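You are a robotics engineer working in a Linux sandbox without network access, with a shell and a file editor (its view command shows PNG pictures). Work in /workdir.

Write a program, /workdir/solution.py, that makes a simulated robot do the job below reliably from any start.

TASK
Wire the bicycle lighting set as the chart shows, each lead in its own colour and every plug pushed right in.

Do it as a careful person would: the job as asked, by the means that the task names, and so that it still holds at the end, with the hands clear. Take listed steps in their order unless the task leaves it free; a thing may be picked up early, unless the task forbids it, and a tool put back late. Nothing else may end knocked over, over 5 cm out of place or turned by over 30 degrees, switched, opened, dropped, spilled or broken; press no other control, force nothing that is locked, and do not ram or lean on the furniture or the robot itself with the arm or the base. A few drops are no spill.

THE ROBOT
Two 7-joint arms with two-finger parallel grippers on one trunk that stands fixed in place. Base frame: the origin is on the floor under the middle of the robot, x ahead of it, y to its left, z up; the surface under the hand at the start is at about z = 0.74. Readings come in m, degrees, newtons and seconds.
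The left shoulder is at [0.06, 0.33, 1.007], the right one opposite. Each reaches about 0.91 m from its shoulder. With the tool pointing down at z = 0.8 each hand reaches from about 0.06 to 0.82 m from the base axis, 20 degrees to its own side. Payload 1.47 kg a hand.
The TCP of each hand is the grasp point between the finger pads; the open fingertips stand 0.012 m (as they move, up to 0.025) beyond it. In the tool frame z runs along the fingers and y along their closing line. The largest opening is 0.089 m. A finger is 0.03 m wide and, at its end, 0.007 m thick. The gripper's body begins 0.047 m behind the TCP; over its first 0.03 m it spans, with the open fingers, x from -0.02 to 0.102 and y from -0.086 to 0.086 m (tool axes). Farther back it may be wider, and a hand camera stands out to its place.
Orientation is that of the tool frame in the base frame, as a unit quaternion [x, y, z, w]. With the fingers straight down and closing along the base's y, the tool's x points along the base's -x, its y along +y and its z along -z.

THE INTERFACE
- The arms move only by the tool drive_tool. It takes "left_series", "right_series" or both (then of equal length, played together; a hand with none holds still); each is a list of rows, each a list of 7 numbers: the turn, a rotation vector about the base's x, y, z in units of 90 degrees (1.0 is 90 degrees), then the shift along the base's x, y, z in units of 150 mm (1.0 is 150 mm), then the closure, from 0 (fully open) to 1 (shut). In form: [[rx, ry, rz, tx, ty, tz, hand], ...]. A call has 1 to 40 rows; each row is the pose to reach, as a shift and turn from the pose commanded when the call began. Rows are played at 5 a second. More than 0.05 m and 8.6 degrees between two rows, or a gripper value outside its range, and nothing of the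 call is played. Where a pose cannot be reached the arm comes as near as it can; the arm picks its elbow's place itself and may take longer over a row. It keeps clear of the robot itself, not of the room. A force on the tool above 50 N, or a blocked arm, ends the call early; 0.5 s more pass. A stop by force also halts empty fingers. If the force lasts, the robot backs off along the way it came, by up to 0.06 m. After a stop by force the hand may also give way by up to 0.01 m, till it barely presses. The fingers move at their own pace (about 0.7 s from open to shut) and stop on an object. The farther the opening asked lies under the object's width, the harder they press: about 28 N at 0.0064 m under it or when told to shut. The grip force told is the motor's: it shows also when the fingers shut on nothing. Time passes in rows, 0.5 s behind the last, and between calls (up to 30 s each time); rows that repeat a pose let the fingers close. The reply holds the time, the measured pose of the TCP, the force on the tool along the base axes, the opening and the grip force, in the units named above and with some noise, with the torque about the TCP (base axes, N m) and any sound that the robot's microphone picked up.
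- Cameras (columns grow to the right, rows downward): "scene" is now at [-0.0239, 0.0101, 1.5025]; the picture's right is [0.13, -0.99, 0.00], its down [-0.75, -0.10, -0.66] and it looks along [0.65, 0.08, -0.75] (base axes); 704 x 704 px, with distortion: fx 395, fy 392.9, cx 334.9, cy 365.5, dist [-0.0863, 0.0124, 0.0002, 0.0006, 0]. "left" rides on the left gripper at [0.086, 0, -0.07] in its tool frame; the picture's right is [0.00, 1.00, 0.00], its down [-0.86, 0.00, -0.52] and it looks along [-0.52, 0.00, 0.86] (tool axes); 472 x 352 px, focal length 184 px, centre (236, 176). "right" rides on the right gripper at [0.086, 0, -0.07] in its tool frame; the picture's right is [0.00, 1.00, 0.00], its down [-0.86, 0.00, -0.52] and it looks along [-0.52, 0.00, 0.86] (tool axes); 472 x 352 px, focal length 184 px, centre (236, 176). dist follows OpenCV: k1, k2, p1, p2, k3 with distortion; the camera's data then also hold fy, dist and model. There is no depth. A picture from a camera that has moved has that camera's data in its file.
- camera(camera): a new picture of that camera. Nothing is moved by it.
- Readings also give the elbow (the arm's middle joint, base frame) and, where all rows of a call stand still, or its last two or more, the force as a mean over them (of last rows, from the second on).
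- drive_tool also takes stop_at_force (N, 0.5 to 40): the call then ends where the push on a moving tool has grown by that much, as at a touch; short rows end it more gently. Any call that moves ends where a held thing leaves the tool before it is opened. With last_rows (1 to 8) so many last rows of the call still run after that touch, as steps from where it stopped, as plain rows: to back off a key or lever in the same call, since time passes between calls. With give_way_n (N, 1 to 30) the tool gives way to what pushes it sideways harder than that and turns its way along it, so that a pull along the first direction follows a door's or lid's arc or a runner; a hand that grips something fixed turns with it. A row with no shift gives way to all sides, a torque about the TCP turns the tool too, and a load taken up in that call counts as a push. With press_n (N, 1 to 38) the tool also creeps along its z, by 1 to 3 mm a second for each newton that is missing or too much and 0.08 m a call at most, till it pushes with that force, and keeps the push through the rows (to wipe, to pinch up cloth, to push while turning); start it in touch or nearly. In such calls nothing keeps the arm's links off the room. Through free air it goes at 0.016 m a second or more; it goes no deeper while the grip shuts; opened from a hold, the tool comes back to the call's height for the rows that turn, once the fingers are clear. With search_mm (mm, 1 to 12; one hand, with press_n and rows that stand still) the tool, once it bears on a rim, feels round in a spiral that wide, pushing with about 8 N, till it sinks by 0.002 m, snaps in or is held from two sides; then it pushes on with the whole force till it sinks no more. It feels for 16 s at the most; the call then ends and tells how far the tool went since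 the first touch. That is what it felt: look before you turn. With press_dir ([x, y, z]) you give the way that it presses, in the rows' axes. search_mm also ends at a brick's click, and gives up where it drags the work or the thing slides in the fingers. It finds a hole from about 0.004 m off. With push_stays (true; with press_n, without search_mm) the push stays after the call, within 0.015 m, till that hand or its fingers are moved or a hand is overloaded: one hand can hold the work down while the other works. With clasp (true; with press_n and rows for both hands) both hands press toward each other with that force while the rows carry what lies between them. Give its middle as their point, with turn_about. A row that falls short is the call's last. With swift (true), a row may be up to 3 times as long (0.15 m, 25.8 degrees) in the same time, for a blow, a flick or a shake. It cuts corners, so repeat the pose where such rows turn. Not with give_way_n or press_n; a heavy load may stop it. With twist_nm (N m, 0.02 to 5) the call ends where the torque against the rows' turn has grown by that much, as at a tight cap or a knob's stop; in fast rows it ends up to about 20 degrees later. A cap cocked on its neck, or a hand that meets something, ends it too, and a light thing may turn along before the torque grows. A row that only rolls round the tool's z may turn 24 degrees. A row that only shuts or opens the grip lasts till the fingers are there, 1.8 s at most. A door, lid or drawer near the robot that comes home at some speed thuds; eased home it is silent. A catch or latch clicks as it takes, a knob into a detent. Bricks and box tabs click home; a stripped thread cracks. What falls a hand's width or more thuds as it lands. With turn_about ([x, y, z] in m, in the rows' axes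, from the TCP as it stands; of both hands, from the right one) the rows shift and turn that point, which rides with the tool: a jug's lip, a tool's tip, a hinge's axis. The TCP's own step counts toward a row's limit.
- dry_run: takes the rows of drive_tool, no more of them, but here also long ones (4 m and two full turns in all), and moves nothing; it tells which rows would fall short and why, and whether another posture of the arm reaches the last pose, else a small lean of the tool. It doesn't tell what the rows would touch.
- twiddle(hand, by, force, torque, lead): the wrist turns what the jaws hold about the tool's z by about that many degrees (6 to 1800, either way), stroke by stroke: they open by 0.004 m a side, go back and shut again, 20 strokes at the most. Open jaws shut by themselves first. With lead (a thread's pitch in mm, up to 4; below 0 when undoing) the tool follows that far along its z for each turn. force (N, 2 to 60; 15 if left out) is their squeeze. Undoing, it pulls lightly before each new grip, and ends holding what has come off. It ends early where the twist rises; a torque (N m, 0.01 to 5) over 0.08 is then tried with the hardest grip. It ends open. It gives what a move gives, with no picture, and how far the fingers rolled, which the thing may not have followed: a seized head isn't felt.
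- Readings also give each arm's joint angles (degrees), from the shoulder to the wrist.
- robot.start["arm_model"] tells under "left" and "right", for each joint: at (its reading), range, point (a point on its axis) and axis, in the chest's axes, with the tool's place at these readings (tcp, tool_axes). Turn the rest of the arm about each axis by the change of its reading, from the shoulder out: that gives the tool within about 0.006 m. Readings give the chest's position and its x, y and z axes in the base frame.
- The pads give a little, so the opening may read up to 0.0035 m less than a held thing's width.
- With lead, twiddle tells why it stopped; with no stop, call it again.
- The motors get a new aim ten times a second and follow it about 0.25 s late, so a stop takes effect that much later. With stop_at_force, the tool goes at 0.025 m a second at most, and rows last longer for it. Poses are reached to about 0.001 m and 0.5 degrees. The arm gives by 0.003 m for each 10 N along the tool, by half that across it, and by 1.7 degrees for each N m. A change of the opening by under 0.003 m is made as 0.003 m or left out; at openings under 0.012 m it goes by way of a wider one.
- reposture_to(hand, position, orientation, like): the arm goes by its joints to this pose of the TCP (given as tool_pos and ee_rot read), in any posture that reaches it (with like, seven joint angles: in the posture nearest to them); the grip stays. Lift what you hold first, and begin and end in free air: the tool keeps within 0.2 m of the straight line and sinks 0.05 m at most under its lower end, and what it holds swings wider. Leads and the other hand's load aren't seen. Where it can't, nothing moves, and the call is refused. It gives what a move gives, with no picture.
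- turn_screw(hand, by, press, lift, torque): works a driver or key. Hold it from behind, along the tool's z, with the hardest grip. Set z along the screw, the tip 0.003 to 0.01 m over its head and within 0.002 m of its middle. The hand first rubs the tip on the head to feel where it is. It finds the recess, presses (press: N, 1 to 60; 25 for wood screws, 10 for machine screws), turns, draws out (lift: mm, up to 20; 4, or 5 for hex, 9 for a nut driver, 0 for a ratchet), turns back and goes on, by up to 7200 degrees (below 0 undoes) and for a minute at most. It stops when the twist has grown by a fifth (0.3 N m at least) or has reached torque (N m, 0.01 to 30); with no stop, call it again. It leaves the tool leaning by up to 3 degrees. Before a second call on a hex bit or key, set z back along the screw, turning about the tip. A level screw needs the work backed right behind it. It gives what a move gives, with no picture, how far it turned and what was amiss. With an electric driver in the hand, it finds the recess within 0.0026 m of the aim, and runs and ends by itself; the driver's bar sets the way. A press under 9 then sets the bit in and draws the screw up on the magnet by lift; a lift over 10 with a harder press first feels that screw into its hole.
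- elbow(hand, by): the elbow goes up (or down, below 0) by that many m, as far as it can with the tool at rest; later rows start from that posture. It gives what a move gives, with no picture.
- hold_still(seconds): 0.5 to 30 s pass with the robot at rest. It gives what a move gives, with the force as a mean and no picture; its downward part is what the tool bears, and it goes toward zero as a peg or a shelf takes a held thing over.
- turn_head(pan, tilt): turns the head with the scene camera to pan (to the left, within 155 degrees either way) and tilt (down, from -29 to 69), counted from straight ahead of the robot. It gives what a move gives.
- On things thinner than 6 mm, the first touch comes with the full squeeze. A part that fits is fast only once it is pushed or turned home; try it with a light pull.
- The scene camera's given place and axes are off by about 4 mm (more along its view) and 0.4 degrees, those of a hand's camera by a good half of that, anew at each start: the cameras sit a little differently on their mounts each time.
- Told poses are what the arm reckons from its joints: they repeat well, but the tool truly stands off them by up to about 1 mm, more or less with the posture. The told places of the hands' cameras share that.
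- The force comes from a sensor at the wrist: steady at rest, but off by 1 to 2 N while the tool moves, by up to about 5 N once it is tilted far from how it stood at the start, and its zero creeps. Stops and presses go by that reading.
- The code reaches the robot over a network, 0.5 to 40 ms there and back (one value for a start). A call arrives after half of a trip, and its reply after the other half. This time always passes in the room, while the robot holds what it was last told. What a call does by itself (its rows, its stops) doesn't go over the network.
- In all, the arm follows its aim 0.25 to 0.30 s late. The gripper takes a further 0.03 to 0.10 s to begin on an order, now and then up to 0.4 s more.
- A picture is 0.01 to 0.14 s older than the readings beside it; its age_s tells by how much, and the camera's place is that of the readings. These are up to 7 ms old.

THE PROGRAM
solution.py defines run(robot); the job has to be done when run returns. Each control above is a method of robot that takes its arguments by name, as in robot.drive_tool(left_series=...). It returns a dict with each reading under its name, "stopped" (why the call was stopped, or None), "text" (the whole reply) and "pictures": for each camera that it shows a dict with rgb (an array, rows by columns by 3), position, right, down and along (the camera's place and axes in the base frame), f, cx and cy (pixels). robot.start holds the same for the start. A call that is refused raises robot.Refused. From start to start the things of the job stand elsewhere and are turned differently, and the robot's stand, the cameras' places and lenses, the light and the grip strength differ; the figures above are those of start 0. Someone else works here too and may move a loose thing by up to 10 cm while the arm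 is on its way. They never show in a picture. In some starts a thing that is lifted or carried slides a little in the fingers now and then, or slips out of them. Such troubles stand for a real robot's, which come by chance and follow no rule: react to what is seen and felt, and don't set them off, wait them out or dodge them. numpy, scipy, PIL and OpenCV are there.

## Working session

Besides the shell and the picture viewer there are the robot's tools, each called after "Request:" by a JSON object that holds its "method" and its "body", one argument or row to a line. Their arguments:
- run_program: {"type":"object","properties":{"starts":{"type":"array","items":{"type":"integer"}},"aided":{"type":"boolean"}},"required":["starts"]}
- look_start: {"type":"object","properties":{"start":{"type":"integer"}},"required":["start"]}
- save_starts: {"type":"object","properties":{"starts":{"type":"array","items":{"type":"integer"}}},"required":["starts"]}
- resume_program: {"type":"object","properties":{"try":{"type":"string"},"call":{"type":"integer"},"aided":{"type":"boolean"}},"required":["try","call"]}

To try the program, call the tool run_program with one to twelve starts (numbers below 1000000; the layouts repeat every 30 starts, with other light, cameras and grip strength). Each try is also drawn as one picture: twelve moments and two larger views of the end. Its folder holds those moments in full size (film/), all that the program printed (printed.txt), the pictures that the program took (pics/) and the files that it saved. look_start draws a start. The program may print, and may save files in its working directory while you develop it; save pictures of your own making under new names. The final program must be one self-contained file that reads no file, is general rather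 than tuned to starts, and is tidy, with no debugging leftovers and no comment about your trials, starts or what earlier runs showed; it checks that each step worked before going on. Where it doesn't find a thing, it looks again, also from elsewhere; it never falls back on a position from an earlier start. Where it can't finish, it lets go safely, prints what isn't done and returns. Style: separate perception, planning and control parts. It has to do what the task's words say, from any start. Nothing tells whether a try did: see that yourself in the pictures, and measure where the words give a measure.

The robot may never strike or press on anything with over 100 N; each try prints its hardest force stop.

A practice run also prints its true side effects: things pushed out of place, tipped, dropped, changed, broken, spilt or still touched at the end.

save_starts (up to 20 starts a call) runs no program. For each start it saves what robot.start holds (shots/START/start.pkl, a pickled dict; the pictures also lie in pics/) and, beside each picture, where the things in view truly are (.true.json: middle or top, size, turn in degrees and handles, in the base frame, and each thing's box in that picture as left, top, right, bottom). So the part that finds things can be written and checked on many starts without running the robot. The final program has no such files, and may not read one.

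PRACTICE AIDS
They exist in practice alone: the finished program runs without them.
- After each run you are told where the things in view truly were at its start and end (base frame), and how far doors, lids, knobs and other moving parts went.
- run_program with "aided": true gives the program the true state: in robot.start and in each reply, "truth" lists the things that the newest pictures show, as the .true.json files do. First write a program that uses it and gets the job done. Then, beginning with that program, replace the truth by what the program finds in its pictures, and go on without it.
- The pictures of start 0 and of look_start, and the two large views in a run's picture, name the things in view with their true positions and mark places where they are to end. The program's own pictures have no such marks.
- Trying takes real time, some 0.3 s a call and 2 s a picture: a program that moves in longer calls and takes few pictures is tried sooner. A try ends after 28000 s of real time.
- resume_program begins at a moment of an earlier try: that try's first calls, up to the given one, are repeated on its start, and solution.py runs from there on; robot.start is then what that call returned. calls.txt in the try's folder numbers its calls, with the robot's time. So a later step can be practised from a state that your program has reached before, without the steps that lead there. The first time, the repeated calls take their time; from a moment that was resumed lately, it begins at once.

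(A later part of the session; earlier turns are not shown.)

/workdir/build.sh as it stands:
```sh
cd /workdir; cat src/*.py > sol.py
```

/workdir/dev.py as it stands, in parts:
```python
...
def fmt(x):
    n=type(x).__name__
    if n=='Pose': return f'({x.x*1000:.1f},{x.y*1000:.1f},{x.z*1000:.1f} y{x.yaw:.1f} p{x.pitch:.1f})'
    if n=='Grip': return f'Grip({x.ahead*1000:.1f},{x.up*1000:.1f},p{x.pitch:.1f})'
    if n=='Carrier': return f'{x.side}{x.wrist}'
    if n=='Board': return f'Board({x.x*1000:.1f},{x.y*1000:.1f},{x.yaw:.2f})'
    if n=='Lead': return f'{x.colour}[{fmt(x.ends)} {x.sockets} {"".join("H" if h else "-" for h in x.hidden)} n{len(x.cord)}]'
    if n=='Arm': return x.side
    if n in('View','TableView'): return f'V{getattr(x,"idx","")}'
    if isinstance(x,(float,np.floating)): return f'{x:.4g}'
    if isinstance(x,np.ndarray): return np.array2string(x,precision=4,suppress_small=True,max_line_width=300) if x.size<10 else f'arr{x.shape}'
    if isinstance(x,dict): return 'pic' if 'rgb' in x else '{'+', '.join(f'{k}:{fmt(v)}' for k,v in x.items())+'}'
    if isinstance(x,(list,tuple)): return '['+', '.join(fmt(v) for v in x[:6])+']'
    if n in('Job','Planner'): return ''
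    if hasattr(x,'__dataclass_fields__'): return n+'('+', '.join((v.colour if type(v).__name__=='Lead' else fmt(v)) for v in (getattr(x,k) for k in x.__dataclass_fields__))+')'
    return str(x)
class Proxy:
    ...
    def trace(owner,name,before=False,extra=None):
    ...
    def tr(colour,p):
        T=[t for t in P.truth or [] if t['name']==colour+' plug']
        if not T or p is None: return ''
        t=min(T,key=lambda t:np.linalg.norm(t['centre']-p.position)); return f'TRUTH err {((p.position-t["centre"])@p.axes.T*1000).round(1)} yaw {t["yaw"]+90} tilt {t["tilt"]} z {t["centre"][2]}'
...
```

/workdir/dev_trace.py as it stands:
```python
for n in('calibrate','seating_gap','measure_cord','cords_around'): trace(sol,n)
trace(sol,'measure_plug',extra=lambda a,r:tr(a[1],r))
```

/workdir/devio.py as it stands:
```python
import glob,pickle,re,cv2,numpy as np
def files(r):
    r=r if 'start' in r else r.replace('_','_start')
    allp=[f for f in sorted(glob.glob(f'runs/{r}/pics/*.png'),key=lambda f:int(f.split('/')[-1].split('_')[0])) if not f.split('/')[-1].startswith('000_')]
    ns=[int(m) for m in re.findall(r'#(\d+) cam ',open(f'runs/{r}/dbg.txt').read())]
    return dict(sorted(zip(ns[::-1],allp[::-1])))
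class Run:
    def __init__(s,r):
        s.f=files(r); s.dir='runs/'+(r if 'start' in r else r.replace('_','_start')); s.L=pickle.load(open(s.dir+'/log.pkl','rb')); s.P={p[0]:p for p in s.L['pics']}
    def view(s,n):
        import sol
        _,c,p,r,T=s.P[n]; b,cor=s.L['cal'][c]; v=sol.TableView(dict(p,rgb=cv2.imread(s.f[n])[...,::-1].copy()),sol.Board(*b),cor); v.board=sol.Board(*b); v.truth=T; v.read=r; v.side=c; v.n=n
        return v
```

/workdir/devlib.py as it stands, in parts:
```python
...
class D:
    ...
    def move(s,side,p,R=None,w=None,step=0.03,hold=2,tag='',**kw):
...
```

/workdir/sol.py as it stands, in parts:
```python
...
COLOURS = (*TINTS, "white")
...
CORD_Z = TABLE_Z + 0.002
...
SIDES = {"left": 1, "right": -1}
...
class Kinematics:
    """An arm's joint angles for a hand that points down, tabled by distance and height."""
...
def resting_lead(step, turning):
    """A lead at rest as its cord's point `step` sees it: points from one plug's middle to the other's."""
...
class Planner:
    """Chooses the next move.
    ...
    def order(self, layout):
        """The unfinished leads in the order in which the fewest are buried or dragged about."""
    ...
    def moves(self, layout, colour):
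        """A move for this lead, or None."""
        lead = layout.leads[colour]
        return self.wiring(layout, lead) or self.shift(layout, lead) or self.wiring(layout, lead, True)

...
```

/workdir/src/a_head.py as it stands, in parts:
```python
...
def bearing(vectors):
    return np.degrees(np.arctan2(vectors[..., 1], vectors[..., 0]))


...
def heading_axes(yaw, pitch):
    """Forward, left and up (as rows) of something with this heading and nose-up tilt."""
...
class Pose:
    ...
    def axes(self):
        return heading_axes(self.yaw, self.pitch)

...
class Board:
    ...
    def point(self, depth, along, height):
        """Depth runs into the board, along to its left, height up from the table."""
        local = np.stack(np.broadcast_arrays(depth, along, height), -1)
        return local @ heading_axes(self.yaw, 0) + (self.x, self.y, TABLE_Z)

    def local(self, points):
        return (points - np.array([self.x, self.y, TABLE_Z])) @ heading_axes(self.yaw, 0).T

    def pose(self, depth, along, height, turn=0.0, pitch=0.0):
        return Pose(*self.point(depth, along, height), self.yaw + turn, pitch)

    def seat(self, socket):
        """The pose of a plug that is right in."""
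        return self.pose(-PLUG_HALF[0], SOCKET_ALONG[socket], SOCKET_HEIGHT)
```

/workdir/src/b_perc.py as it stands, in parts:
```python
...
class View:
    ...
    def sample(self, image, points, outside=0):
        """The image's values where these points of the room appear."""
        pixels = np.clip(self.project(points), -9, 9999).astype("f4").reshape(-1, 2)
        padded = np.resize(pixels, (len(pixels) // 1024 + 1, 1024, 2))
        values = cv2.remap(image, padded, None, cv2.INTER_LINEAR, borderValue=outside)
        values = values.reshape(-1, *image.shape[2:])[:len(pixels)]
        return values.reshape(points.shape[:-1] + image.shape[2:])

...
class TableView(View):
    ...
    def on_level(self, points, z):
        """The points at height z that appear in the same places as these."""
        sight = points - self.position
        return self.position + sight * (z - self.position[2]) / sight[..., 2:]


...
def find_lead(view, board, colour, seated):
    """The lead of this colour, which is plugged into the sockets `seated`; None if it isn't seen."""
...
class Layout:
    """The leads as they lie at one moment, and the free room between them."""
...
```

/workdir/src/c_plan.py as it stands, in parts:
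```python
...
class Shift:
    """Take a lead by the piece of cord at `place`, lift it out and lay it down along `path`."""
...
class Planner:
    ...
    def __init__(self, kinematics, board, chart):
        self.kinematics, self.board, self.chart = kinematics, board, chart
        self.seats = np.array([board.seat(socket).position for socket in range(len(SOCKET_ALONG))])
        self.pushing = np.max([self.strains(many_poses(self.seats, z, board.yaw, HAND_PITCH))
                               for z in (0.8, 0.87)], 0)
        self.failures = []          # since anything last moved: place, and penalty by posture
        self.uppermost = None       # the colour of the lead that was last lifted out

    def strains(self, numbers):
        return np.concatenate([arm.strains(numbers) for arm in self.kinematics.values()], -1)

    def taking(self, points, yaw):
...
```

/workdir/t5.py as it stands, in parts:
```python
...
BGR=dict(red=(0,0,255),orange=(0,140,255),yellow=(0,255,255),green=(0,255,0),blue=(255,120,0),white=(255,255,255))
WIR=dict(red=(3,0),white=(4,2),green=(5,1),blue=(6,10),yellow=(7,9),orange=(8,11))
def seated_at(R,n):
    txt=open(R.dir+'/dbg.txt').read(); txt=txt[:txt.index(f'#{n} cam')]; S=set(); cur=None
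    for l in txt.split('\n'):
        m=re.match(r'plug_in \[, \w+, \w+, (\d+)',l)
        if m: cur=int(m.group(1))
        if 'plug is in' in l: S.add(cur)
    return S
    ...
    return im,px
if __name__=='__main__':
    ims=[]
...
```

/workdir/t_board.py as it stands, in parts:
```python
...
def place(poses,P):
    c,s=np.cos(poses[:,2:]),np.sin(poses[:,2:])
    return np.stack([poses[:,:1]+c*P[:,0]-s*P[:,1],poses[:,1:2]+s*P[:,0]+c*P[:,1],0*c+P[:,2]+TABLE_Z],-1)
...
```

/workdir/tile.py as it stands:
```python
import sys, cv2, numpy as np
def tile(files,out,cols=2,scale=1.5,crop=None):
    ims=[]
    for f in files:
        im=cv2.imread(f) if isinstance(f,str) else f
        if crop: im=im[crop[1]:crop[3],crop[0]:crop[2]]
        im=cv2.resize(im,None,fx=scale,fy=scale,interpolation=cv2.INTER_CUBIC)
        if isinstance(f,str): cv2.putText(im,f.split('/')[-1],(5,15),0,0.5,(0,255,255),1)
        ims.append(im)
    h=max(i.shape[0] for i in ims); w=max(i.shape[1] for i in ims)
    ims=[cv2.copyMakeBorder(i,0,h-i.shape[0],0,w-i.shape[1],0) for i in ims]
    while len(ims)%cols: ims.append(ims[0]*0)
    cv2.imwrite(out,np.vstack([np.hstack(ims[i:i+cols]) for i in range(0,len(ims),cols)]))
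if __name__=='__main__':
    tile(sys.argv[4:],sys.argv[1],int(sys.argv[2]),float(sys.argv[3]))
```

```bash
''','').replace('self.wiring[colour] = ','self.chart[colour] = ').replace('''            print(f"chart: {number} - {colour} - {device}")
''','''            print(f"chart: {number} - {colour} - {device}")
        self.planner = Planner({side: arm.kinematics for side, arm in self.arms.items()}, self.board, self.chart)
''')
head=head.replace('''                    pose = backed_off(rough, pose, margin=0.025)
                    if not pictures or not arm.can_follow(pose):
                        arm.approach(pose)
                    else:
                        arm.go(pose)
''','''                    arm.visit(backed_off(rough, pose, margin=0.025))
''')
head=head.replace("MOST_MOVES = 60","MOST_MOVES = 70\n    RIGHT_IN = 0.0015               # the largest gap that a seated plug seems to have")
tail='''    # ---- looking at the leads ----

    def open_sockets(self, colour):
        return [socket for socket in self.chart[colour] if socket not in self.seated]

    def find_leads(self, view, colours):
        leads = [find_lead(view, self.board, colour, [s for s in self.chart[colour] if s in self.seated])
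                 for colour in colours]
        return {lead.colour: lead for lead in leads if lead}

    def survey(self):
        """How the leads lie.  If the head sees none that is unfinished, the hands look as well."""
        scene = TableView(self.head_picture(), self.board, self.head_correction)
        leads = self.find_leads(scene, self.chart)
        for side, along in itertools.product(SIDES, (0.4, 0.12)):
            if not any(lead.loose for lead in leads.values()):
                arm = self.arms[side]
                arm.approach(self.board.pose(-0.16, along * SIDES[side], 0.26))
                leads.update(self.find_leads(arm.look(), set(self.chart) - set(leads)))
                arm.park()
        return Layout(scene, self.board, leads)

    def next_move(self):
        """A lead that has taken many tries waits until the others have had theirs."""
        self.layout = self.survey()
        colours = sorted(self.planner.order(self.layout), key=lambda colour: self.tries[colour] // 7)
        return next(filter(None, (self.planner.moves(self.layout, colour) for colour in colours)), None)

    def close_in(self, move, hand, opening):
        """Bring the move's arm over a thing; returns it, and the view from above."""
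        arm = self.arms[move.posture.side]
        arm.set_opening(opening)
        arm.approach(lookouts(arm.board, hand)[0], move.posture)
        return arm, arm.look()

    # ---- lifting a lead out and laying it down ----

    def shift(self, move):
        arm, view = self.close_in(move, move.place, CORD_OPENING)
        if not arm.can_follow(*lookouts(arm.board, move.place)[1:], replace(move.place, z=TOUCH_Z), *move.path):
            raise Setback(f"the {arm.side} arm can't carry the {move.colour} lead that way")
        views = [view] + [arm.look_from(pose) for pose in lookouts(arm.board, move.place)[1:]]
        cord = measure_cord(views, move.colour, move.place)
        if cord is None:
            raise Setback(f"the {move.colour} cord isn't where it was seen")
        over_table = arm.board.local(cord.position)[0] > -TABLE_FRONT - 0.025
        tips = max(cord.z - 0.008, TABLE_Z - 0.001 if over_table else 0,
                   highest_beside(views, move.colour, cord, 0.007) + 0.001)
        if tips > cord.z - 0.0015:
            raise Blocked(f"something lies close to the {move.colour} cord")
        hand = replace(cord, z=tips + FINGER_LENGTH)
        arm.go(hand.shifted(up=0.05), hand.shifted(up=0.02))
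        arm.follow(hand, stride=0.004, guard=3)
        arm.set_opening(0)
        if not 0.0012 < arm.opening < 0.006:
            raise Setback(f"the fingers didn't shut on the {move.colour} cord alone")
        arm.go(*move.path, guard=4)
        arm.release()

    # ---- wiring a plug ----

    def wire(self, move):
        arm, grip = self.pick(move)
        seat = arm.board.seat(move.socket)
        ready = grip.hand(seat.shifted(ahead=PLUG_HALF[0] - PLUG_TIP - 0.004, up=0.0005))
        try:
            self.carry(arm, ready.shifted(ahead=-0.008))
            arm.look()
            arm.follow(ready)
            arm.settle(ready)
            if not self.push_home(arm, grip.hand(seat), feel=move.socket in self.missed):
                self.missed.add(move.socket)
                arm.follow(arm.pose.shifted(ahead=-0.015), stride=0.004, guard=8)
                raise Setback(f"the {move.colour} plug didn't go in")
        except Setback:
            if arm.opening > 0.008:
                hand = grip.hand(self.planner.resting_place(self.layout, move))
                self.carry(arm, hand.shifted(up=0.015))
                arm.follow(hand.shifted(up=0.001), stride=0.003, guard=4)
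                arm.release()
            raise
        arm.release()
        if not self.check_seat(arm, move.colour, move.socket):
            raise Setback(f"the {move.colour} plug didn't stay in")
        print(f"{move.colour} plug is in")

    def pick(self, move):
        """Measure a plug from close by and grip it; returns the arm and the grip."""
        colour = move.colour
        arm, view = self.close_in(move, grasp_pose(move.place), PLUG_OPENING)
        found = [plug for score, plug in find_plugs(view, arm.board, colour) if score > 0.35]
        rough = min(found, key=move.place.distance, default=None)
        rough = rough and facing(view, colour, rough)
        if not rough or rough.distance(move.place) > 0.025 or abs(wrap(rough.yaw - move.place.yaw)) > 30:
            raise Setback(f"the {colour} plug isn't where it was seen")
        hand = grasp_pose(replace(rough, yaw=move.place.yaw + wrap(rough.yaw - move.place.yaw)))
        goal = grasp_pose(arm.board.seat(move.socket)).shifted(ahead=0.004)
        if not arm.can_follow(*lookouts(arm.board, hand)[1:], hand, *carry_path(arm.board, hand, goal)):
            raise Setback(f"the {arm.side} arm can't take the {colour} plug to its socket")

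        views = [view] + [arm.look_from(pose) for pose in lookouts(arm.board, hand)[1:]]
        plug = measure_plug(views, colour, rough)
        plug = replace(plug, yaw=hand.yaw + wrap(plug.yaw - hand.yaw))
        if min(plug_score(view, colour, plug) for view in views) < 0.25:
            raise Setback(f"the {colour} plug has moved")
        floor = highest_beside(views, colour, plug.shifted(ahead=-GRIP_BACK), 0.011)
        if floor > plug.z - 0.0012 or abs(plug.pitch) > 20:
            raise Blocked(f"something lies in the way of the {colour} plug")
        hand = grasp_pose(plug, floor)
        arm.go(hand.shifted(up=0.05), hand.shifted(up=0.025))
        arm.go(hand, stride=0.005, guard=5)
        arm.set_opening(0)
        if not 0.011 < arm.opening < 0.0145:
            raise Setback(f"the fingers didn't shut on the {colour} plug alone")
        return arm, Grip.between(arm.pose, plug)

    def carry(self, arm, goal):
        arm.go(*carry_path(arm.board, arm.pose, goal), guard=5)
        if arm.opening < 0.008:
            raise Setback("the plug slipped out of the fingers")

    def push_home(self, arm, home, feel=False):
        """Push until the plug snaps in, then take the load off; returns whether it went in."""
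        inward = heading_axes(home.yaw, 0)[0]
        idle = arm.push_along(inward)

        def short():
            return (home.position - arm.pose.position) @ inward

        arm.press(inward, 10, 1.6, **({"search_mm": 6} if feel else {}))
        snapped = arm.heard_snap
        for force, needed in ((20, 0.011), (32, 0.0085), (38, 0.007)):
            if not snapped and -0.004 < short() < needed:
                arm.press(inward, force, 2)
                snapped = arm.heard_snap
        for _ in range(5):
            load = arm.push_along(inward) - idle
            if load < 2.5:
                break
            arm.drive([np.r_[0, 0, 0, -inward * load * 0.0003 / 0.15]] * 3)
        return snapped

    # ---- checking ----

    def gap(self, arm, colour, seat):
        """How far a plug stands out from its seat, as the hand above it sees; None if it is gone."""
        gap = seating_gap(arm.look(), colour, seat)
        for left in (0.02, -0.02):
            if gap is None or gap > self.RIGHT_IN:
                arm.visit(grasp_pose(seat).shifted(ahead=-0.02, left=left, up=0.055))
                gap = seating_gap(arm.look(), colour, seat)
        return gap

    def check_seat(self, arm, colour, socket):
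        """Whether a plug is right in; one that stands out a little is gripped and pushed again."""
        seat = arm.board.seat(socket)
        gap = self.gap(arm, colour, seat)
        for _ in range(2):
            if gap is None or gap <= self.RIGHT_IN:
                break
            hand = grasp_pose(seat.shifted(ahead=-gap))
            arm.visit(hand.shifted(up=0.05))
            arm.set_opening(PLUG_OPENING)
            if arm.follow(hand, stride=0.005, guard=5):
                arm.set_opening(0)
                self.push_home(arm, grasp_pose(seat))
            arm.release()
            gap = self.gap(arm, colour, seat)
        right_in = gap is not None and gap <= self.RIGHT_IN
        (self.seated.add if right_in else self.seated.discard)(socket)
        return right_in

    def inspect(self):
        """Look at every plug once more; those that aren't in count as open again."""
        colours = {socket: colour for colour, sockets in self.chart.items() for socket in sockets}
        for arm in self.arms.values():
            for socket in sorted(colours):
                if SOCKET_ALONG[socket] * SIDES[arm.side] > 0:
                    arm.visit(grasp_pose(arm.board.seat(socket)).shifted(ahead=-0.01, up=0.06))
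                    self.check_seat(arm, colours[socket], socket)
            arm.park()

    # ---- the whole ----

    def let_go(self):
        """Put down whatever a hand holds, and take the fingers out from among the leads."""
        for arm in self.arms.values():
            if arm.closure == 1 and arm.opening > 0.001 and arm.pose.z > TOUCH_Z + 0.015:
                clear = backed_off(arm.board, arm.pose, margin=0.04)
                arm.follow(clear, replace(clear, z=TOUCH_Z + 0.008), guard=4)
            if arm.closure == 1 or arm.pose.z < TOUCH_Z + 0.04:
                arm.release()

    def work(self):
        self.read_set()
        for _ in range(self.MOST_MOVES):
            if len(self.seated) == len(SOCKET_ALONG):
                self.inspect()
                if len(self.seated) == len(SOCKET_ALONG):
                    return
            move = self.next_move()
            if move is None:
                raise Setback("no loose lead can be seen or reached")
            self.tries[move.colour] += 1
            try:
                (self.wire if isinstance(move, Wiring) else self.shift)(move)
                self.planner.note_success(move)
            except (Setback, self.robot.Refused) as setback:
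                print(f"trying again: {setback}")
                self.planner.note_failure(move, isinstance(setback, Blocked))
                self.let_go()


def run(robot):
    job = Job(robot)
    try:
        job.work()
    except (Setback, robot.Refused) as setback:
        print(f"stopped: {setback}")
        job.let_go()
    undone = [colour for colour in job.chart if job.open_sockets(colour)]
    print("all leads are in" if job.chart and not undone else f"not done: {', '.join(undone) or 'all leads'}")
'''
open('/workdir/src/e_job.py','w').write(head+tail)
EOF
cd /workdir; sh build.sh; python -c "import sol"; sed -i 's/J.wiring=dict/J.chart=dict/' dev.py; sed -n 1,50p src/e_job.py
```

```text
class Job:
    """The whole task, step by step."""

    # Poses for measuring the sockets: along, depth, height, turn outward, pitch.
    SURVEY_POSES = ((0.26, -0.12, 0.10, 10, 30), (0.20, -0.09, 0.085, -10, 12),
                    (0.10, -0.09, 0.085, 50, 12), (0.05, -0.05, 0.085, 0, 12))
    MOST_MOVES = 70
    RIGHT_IN = 0.0015               # the largest gap that a seated plug seems to have

    def __init__(self, robot):
        self.robot = robot
        self.arms = {side: Arm(robot, side) for side in SIDES}
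        self.board = self.head_correction = self.planner = self.layout = None
        self.chart = {}                 # colour: its two sockets
        self.seated = set()
        self.missed = set()             # sockets that a plug has failed to go into
        self.tries = dict.fromkeys(COLOURS, 0)

    # ---- learning the set ----

    def head_picture(self):
        for arm in self.arms.values():
            arm.park()
        return self.robot.camera(camera="scene")["pictures"]["scene"]

    def read_set(self):
        for pan, tilt in ((0, 48), (0, 36), (15, 44), (-15, 44)):
            self.robot.turn_head(pan=pan, tilt=tilt)
            view = View(self.head_picture())
            rough = find_board(view)
            chart = rough and read_chart(view, rough)
            if chart:
                break
        else:
            raise Setback("the board and its chart couldn't be made out")
        labels = self.measure_sockets(rough)
        self.board = Board(*np.mean([(a.board.x, a.board.y, a.board.yaw) for a in self.arms.values()], 0))
        self.head_correction = np.r_[view.axes @ (self.board.x - rough.x, self.board.y - rough.y, 0), 0, 0, 0]
        for number, (socket, (colour, device)) in enumerate(zip(SWITCH_SOCKETS, chart), 1):
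            self.chart[colour] = (socket, DEVICE_SOCKETS[labels.index(DEVICES[device])])
            print(f"chart: {number} - {colour} - {device}")
        self.planner = Planner({side: arm.kinematics for side, arm in self.arms.items()}, self.board, self.chart)

    def measure_sockets(self, rough):
        """Each arm measures its half of the board; returns the devices' labels from left to right."""
        for nearer in (0, 0.015, -0.02):
            inks = []
            for arm, sockets in zip(self.arms.values(), (DEVICE_SOCKETS[:3], DEVICE_SOCKETS[3:])):
                sign, arm.board, pictures = SIDES[arm.side], rough, []
                for along, depth, height, turn, pitch in self.SURVEY_POSES:
```

```bash
cd /workdir; cat > t8.py <<'EOF'
import sys,time,pickle
from t5 import *
import dev
def draw(v,leads,res=.0019):
    a,d=np.meshgrid(np.arange(.6,-.6,-res),np.arange(.04,-.44,-res)); im=cv2.convertScaleAbs(v.sample(v.rgb,v.board.point(d,a,0.002))[...,::-1].copy(),alpha=110/v.table_colour.mean())
    def px(p): l=v.board.local(p); return (int(round((.6-l[1])/res)),int(round((.04-l[0])/res)))
    for L in leads.values():
        if L.loose:
            for p in L.cord[::3]: cv2.circle(im,px(v.on_level(p,CORD_Z)),1,(0,0,0),-1)
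        for e in L.loose: cv2.circle(im,px(L.ends[e].position+.03*L.ends[e].axes[0]),2,(255,0,255) if L.hidden[e] else BGR[L.colour],-1)
    return im,px
def draw_move(im,px,m,lead,B):
    c=BGR[m.colour]; cv2.circle(im,px(m.place.position),8,c,1); cv2.putText(im,f'{m.posture.side[0]}{m.posture.wrist}',np.add(px(m.place.position),(8,4)),0,.4,(255,255,255),1)
    if hasattr(m,'socket'): cv2.line(im,px(m.place.position),px(B.seat(m.socket).position),c,1)
    else:
        step=np.linalg.norm(lead.cord-m.place.position,axis=1).argmin(); sh=resting_lead(step,lead.turning); t=bearing(lead.cord[step+2]-lead.cord[step-2]); e=m.path[-1]
        P=e.position+sh@heading_axes(t+e.yaw-m.place.yaw,0)
        if len(lead.loose)==1: P=P[step+1:]
        cv2.polylines(im,[np.int32([px(p) for p in P])],False,c,1); cv2.circle(im,px(e.position),3,c,1)
        for p in ([P[0],P[-1]] if len(lead.loose)==2 else [P[-1]]): cv2.circle(im,px(p),4,c,-1)
def kin(R,r):
    st=R.L.get('start') or pickle.load(open(f'shots/{r.split("_")[1]}/start.pkl','rb')); return {s:Kinematics(st,s) for s in SIDES}
def seats(R,n): return set(max((k,v) for k,v in R.L['seated'] if k<=n)[1]) if 'seated' in R.L else seated_at(R,n)
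if __name__=='__main__':
    ims=[]
    for x in sys.argv[1:]:
        r,ns=x.split(':'); R=Run(r); t=time.time(); K=kin(R,r); tk=time.time()-t
        for n in map(int,ns.split(',')):
            v=R.view(n); S=seats(R,n); B=v.board; P=Planner(K,B,WIR); t=time.time()
            leads={c:find_lead(v,B,c,[s for s in WIR[c] if s in S]) for c in COLOURS}; leads={c:l for c,l in leads.items() if l}
            Ly=Layout(v,B,leads); t1=time.time(); order=P.order(Ly); t2=time.time(); im,px=draw(v,leads); ms=[]
            for c in order[:3]:
                m=P.moves(Ly,c); ms.append(m and type(m).__name__[0])
                if m: draw_move(im,px,m,leads[c],B)
            cv2.putText(im,f'{r}:{n} '+' '.join(c[0] for c in order),(3,245),0,.5,(0,255,255),1)
            print(r,n,order,ms,'t',round(tk,1),round(t1-t,1),round(t2-t1,1),round(time.time()-t2,1)); ims.append(im)
    tile(ims,'v/a.png',3,1)
EOF
python t8.py 008_12:33,91,119,203,327,455 008_3:33,170,199,337,409 008_22:33,148,264 008_0:33,211,431 009_3:269 2>&1 | tail -20
```

```text
008_12 33 ('red', 'orange', 'yellow', 'blue', 'green', 'white') ['W', 'W', 'S'] t 2.0 4.0 0.0 1.6
008_12 91 ('red', 'orange', 'blue', 'green', 'white') ['W', 'W', 'S'] t 2.0 3.5 0.0 1.5
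008_12 119 ('orange', 'red', 'blue', 'green', 'white') ['S', 'W', 'S'] t 2.0 2.8 0.0 1.8
008_12 203 ('orange', 'blue', 'white', 'red', 'green') ['S', 'W', 'W'] t 2.0 3.4 0.0 1.0
008_12 327 ('red', 'orange', 'blue', 'green', 'white') ['S', 'S', None] t 2.0 2.9 0.0 1.9
008_12 455 ('green', 'blue', 'red', 'orange') ['W', 'S', 'S'] t 2.0 2.8 0.0 1.9
008_3 33 ('orange', 'yellow', 'blue', 'red', 'green', 'white') ['W', 'W', 'S'] t 1.5 3.2 0.0 1.0
008_3 170 ('blue', 'orange', 'red', 'green', 'white') ['S', 'S', 'S'] t 1.5 2.5 0.0 2.3
008_3 199 ('orange', 'red', 'green', 'white') ['S', 'W', 'S'] t 1.5 2.2 0.0 1.7
008_3 337 ('orange', 'green', 'white') ['S', 'S', 'W'] t 1.5 1.8 0.0 1.3
008_3 409 ('orange', 'white') ['W', 'W'] t 1.5 1.5 0.0 0.0
008_22 33 ('yellow', 'orange', 'blue', 'red', 'green', 'white') ['W', 'W', 'S'] t 1.2 2.7 0.0 1.0
008_22 148 ('blue', 'red', 'green', 'white') ['S', 'S', 'S'] t 1.2 2.1 0.0 3.2
008_22 264 ('green', 'white') ['S', 'W'] t 1.2 1.6 0.0 1.0
008_0 33 ('orange', 'yellow', 'blue', 'red', 'green', 'white') ['W', 'S', 'S'] t 1.2 3.0 0.0 2.2
008_0 211 ('red', 'blue', 'green', 'white') ['W', 'S', 'S'] t 1.2 2.8 0.0 2.6
008_0 431 ('red', 'blue', 'green', 'white') ['W', 'S', 'S'] t 1.2 3.0 0.0 2.8
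009_3 269 ('orange', 'red', 'green', 'white') ['W', 'W', 'W'] t 1.9 2.8 0.0 0.0
```

View /workdir/v/a.png

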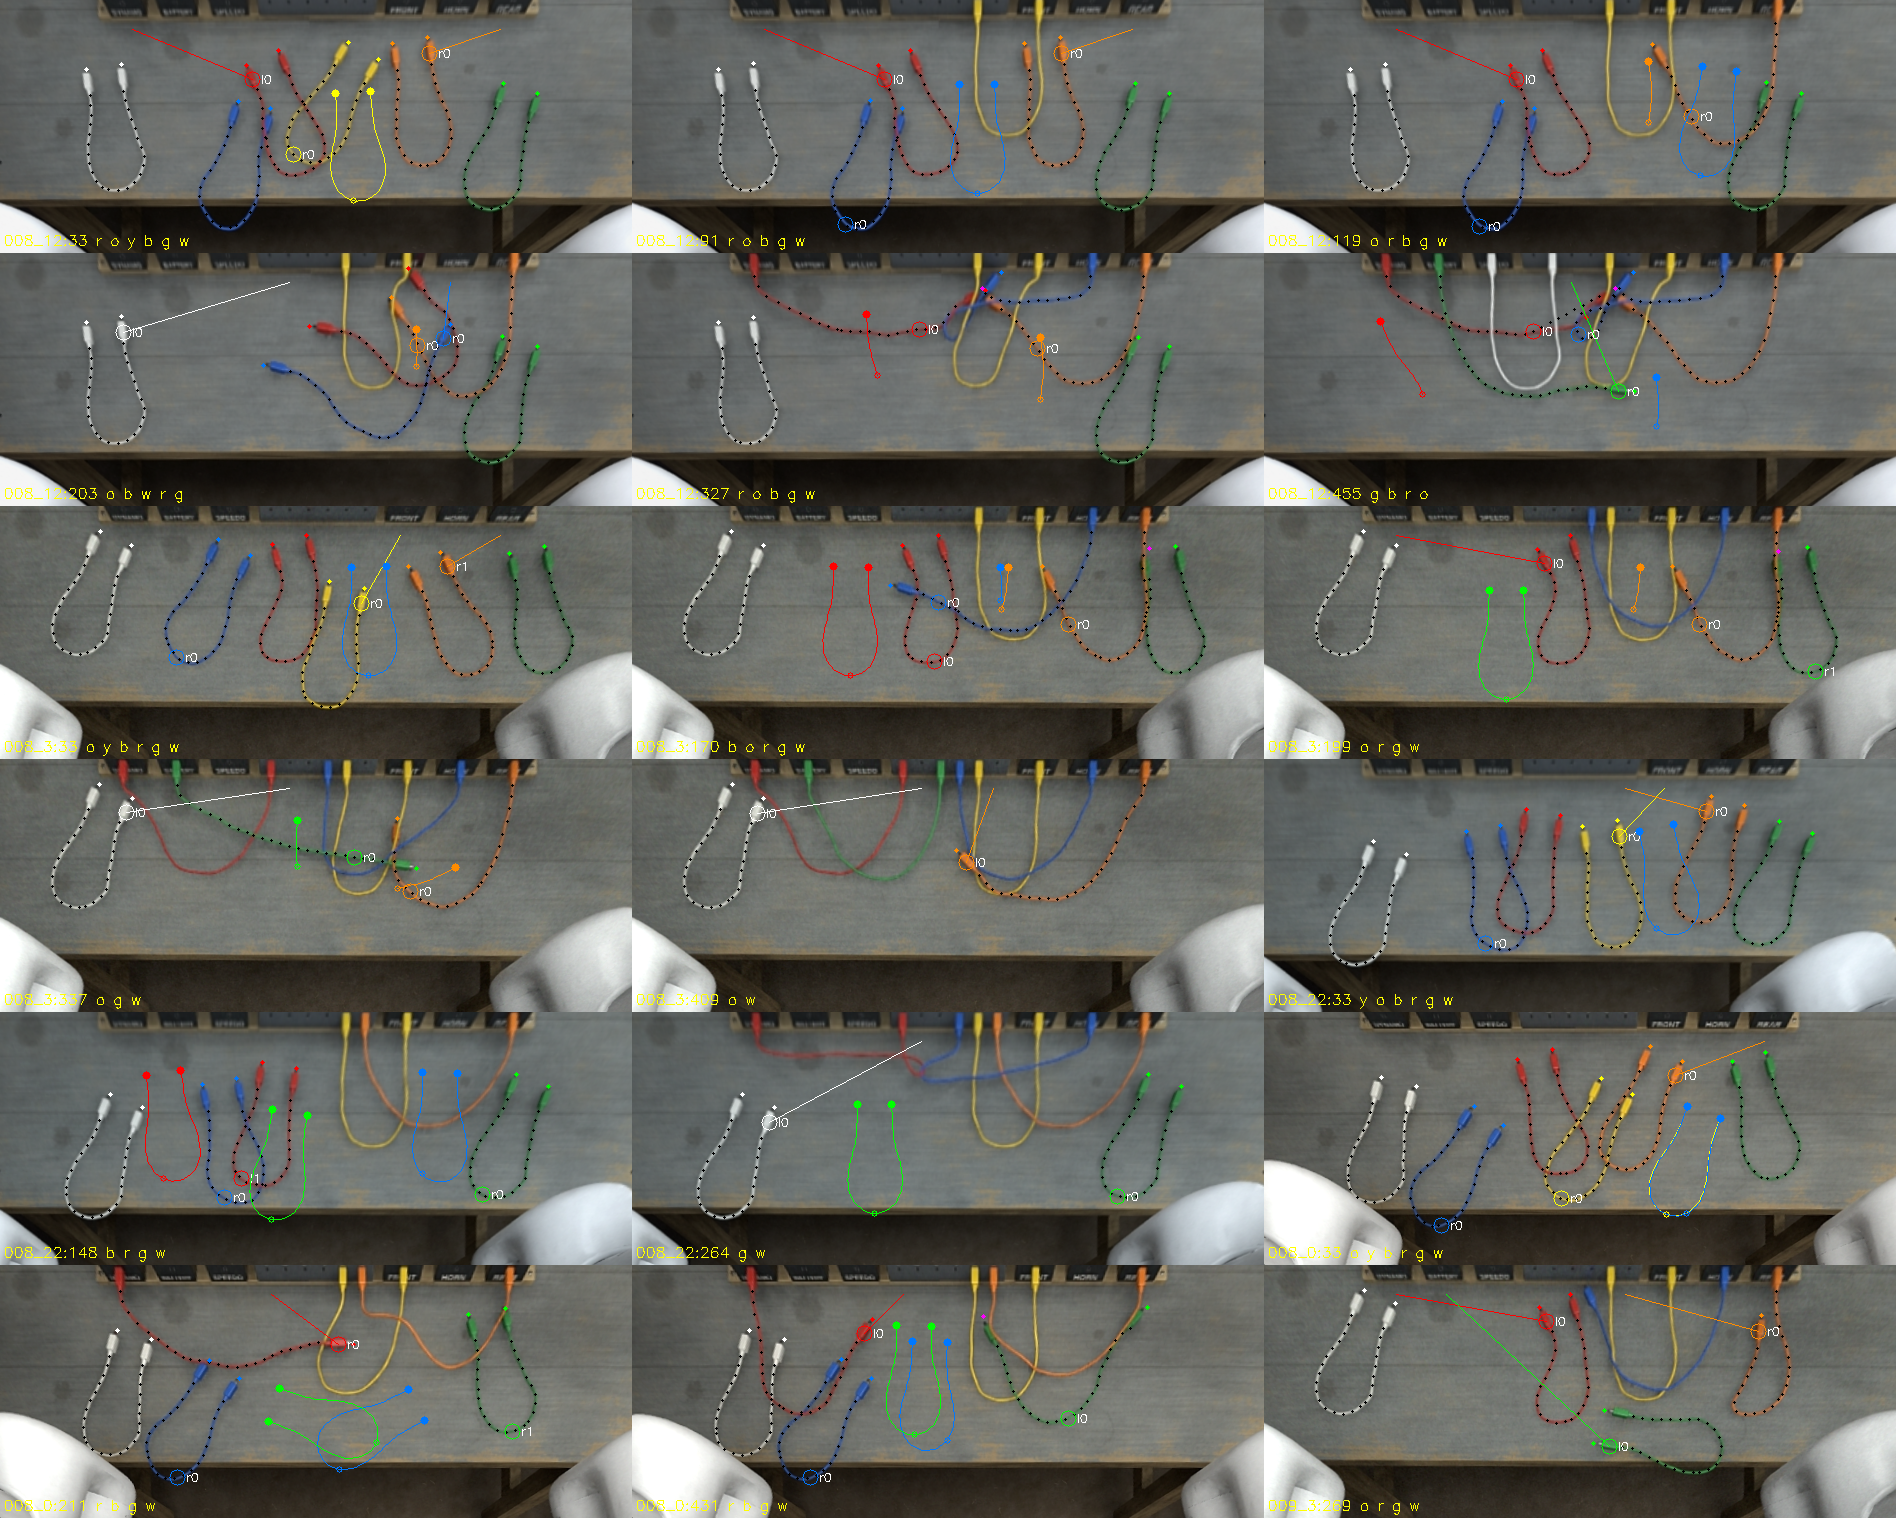

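```bash
cd /workdir; python - <<'EOF'
s=open('src/c_plan.py').read()
s=s.replace('''        self.failures = []
        if isinstance(move, Shift):
            self.uppermost = move.colour
        elif move.colour != self.uppermost:
            self.uppermost = None
''','''        self.failures, self.uppermost = [], move.colour
''').replace("the lead that was last lifted out","the lead that was last moved")
open('src/c_plan.py','w').write(s)
d=open('dev.py').read()
d=d.replace("if n=='Carrier': return f'{x.side}{x.wrist}'","if n=='Posture': return f'{x.side}{x.wrist}/{x.swivel}'\n    if n=='Shift': return f'Shift({x.colour} {fmt(x.posture)} {fmt(x.place)} top {fmt(x.path[5])} end {fmt(x.path[-1])})'")
d=d.replace("if n in('Job','Planner'): return ''","if n in('Job','Planner','Layout'): return ''")
open('dev.py','w').write(d)
EOF
cat > dev_trace.py <<'EOF'
for n in('calibrate','seating_gap','measure_cord','highest_beside'): trace(sol,n)
trace(sol,'measure_plug',extra=lambda a,r:tr(a[1],r))
trace(sol.Planner,'order'); trace(sol.Planner,'resting_place')
trace(sol.Job,'survey',extra=lambda a,r:' '.join(fmt(l) for l in r.leads.values() if l.loose))
for n in('wire','shift','inspect','let_go'): trace(sol.Job,n,True)
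trace(sol.Job,'pick')
trace(sol.Job,'push_home',extra=lambda a,r:'short %s'%(((a[2].position-a[1].pose.position)*1000).round(1)))
EOF
cat > solution.py <<'EOF'
import sys; sys.path.insert(0,'/workdir')
import dev
def run(robot): dev.run(robot)
EOF
sh build.sh
```

```text
(no output)
```

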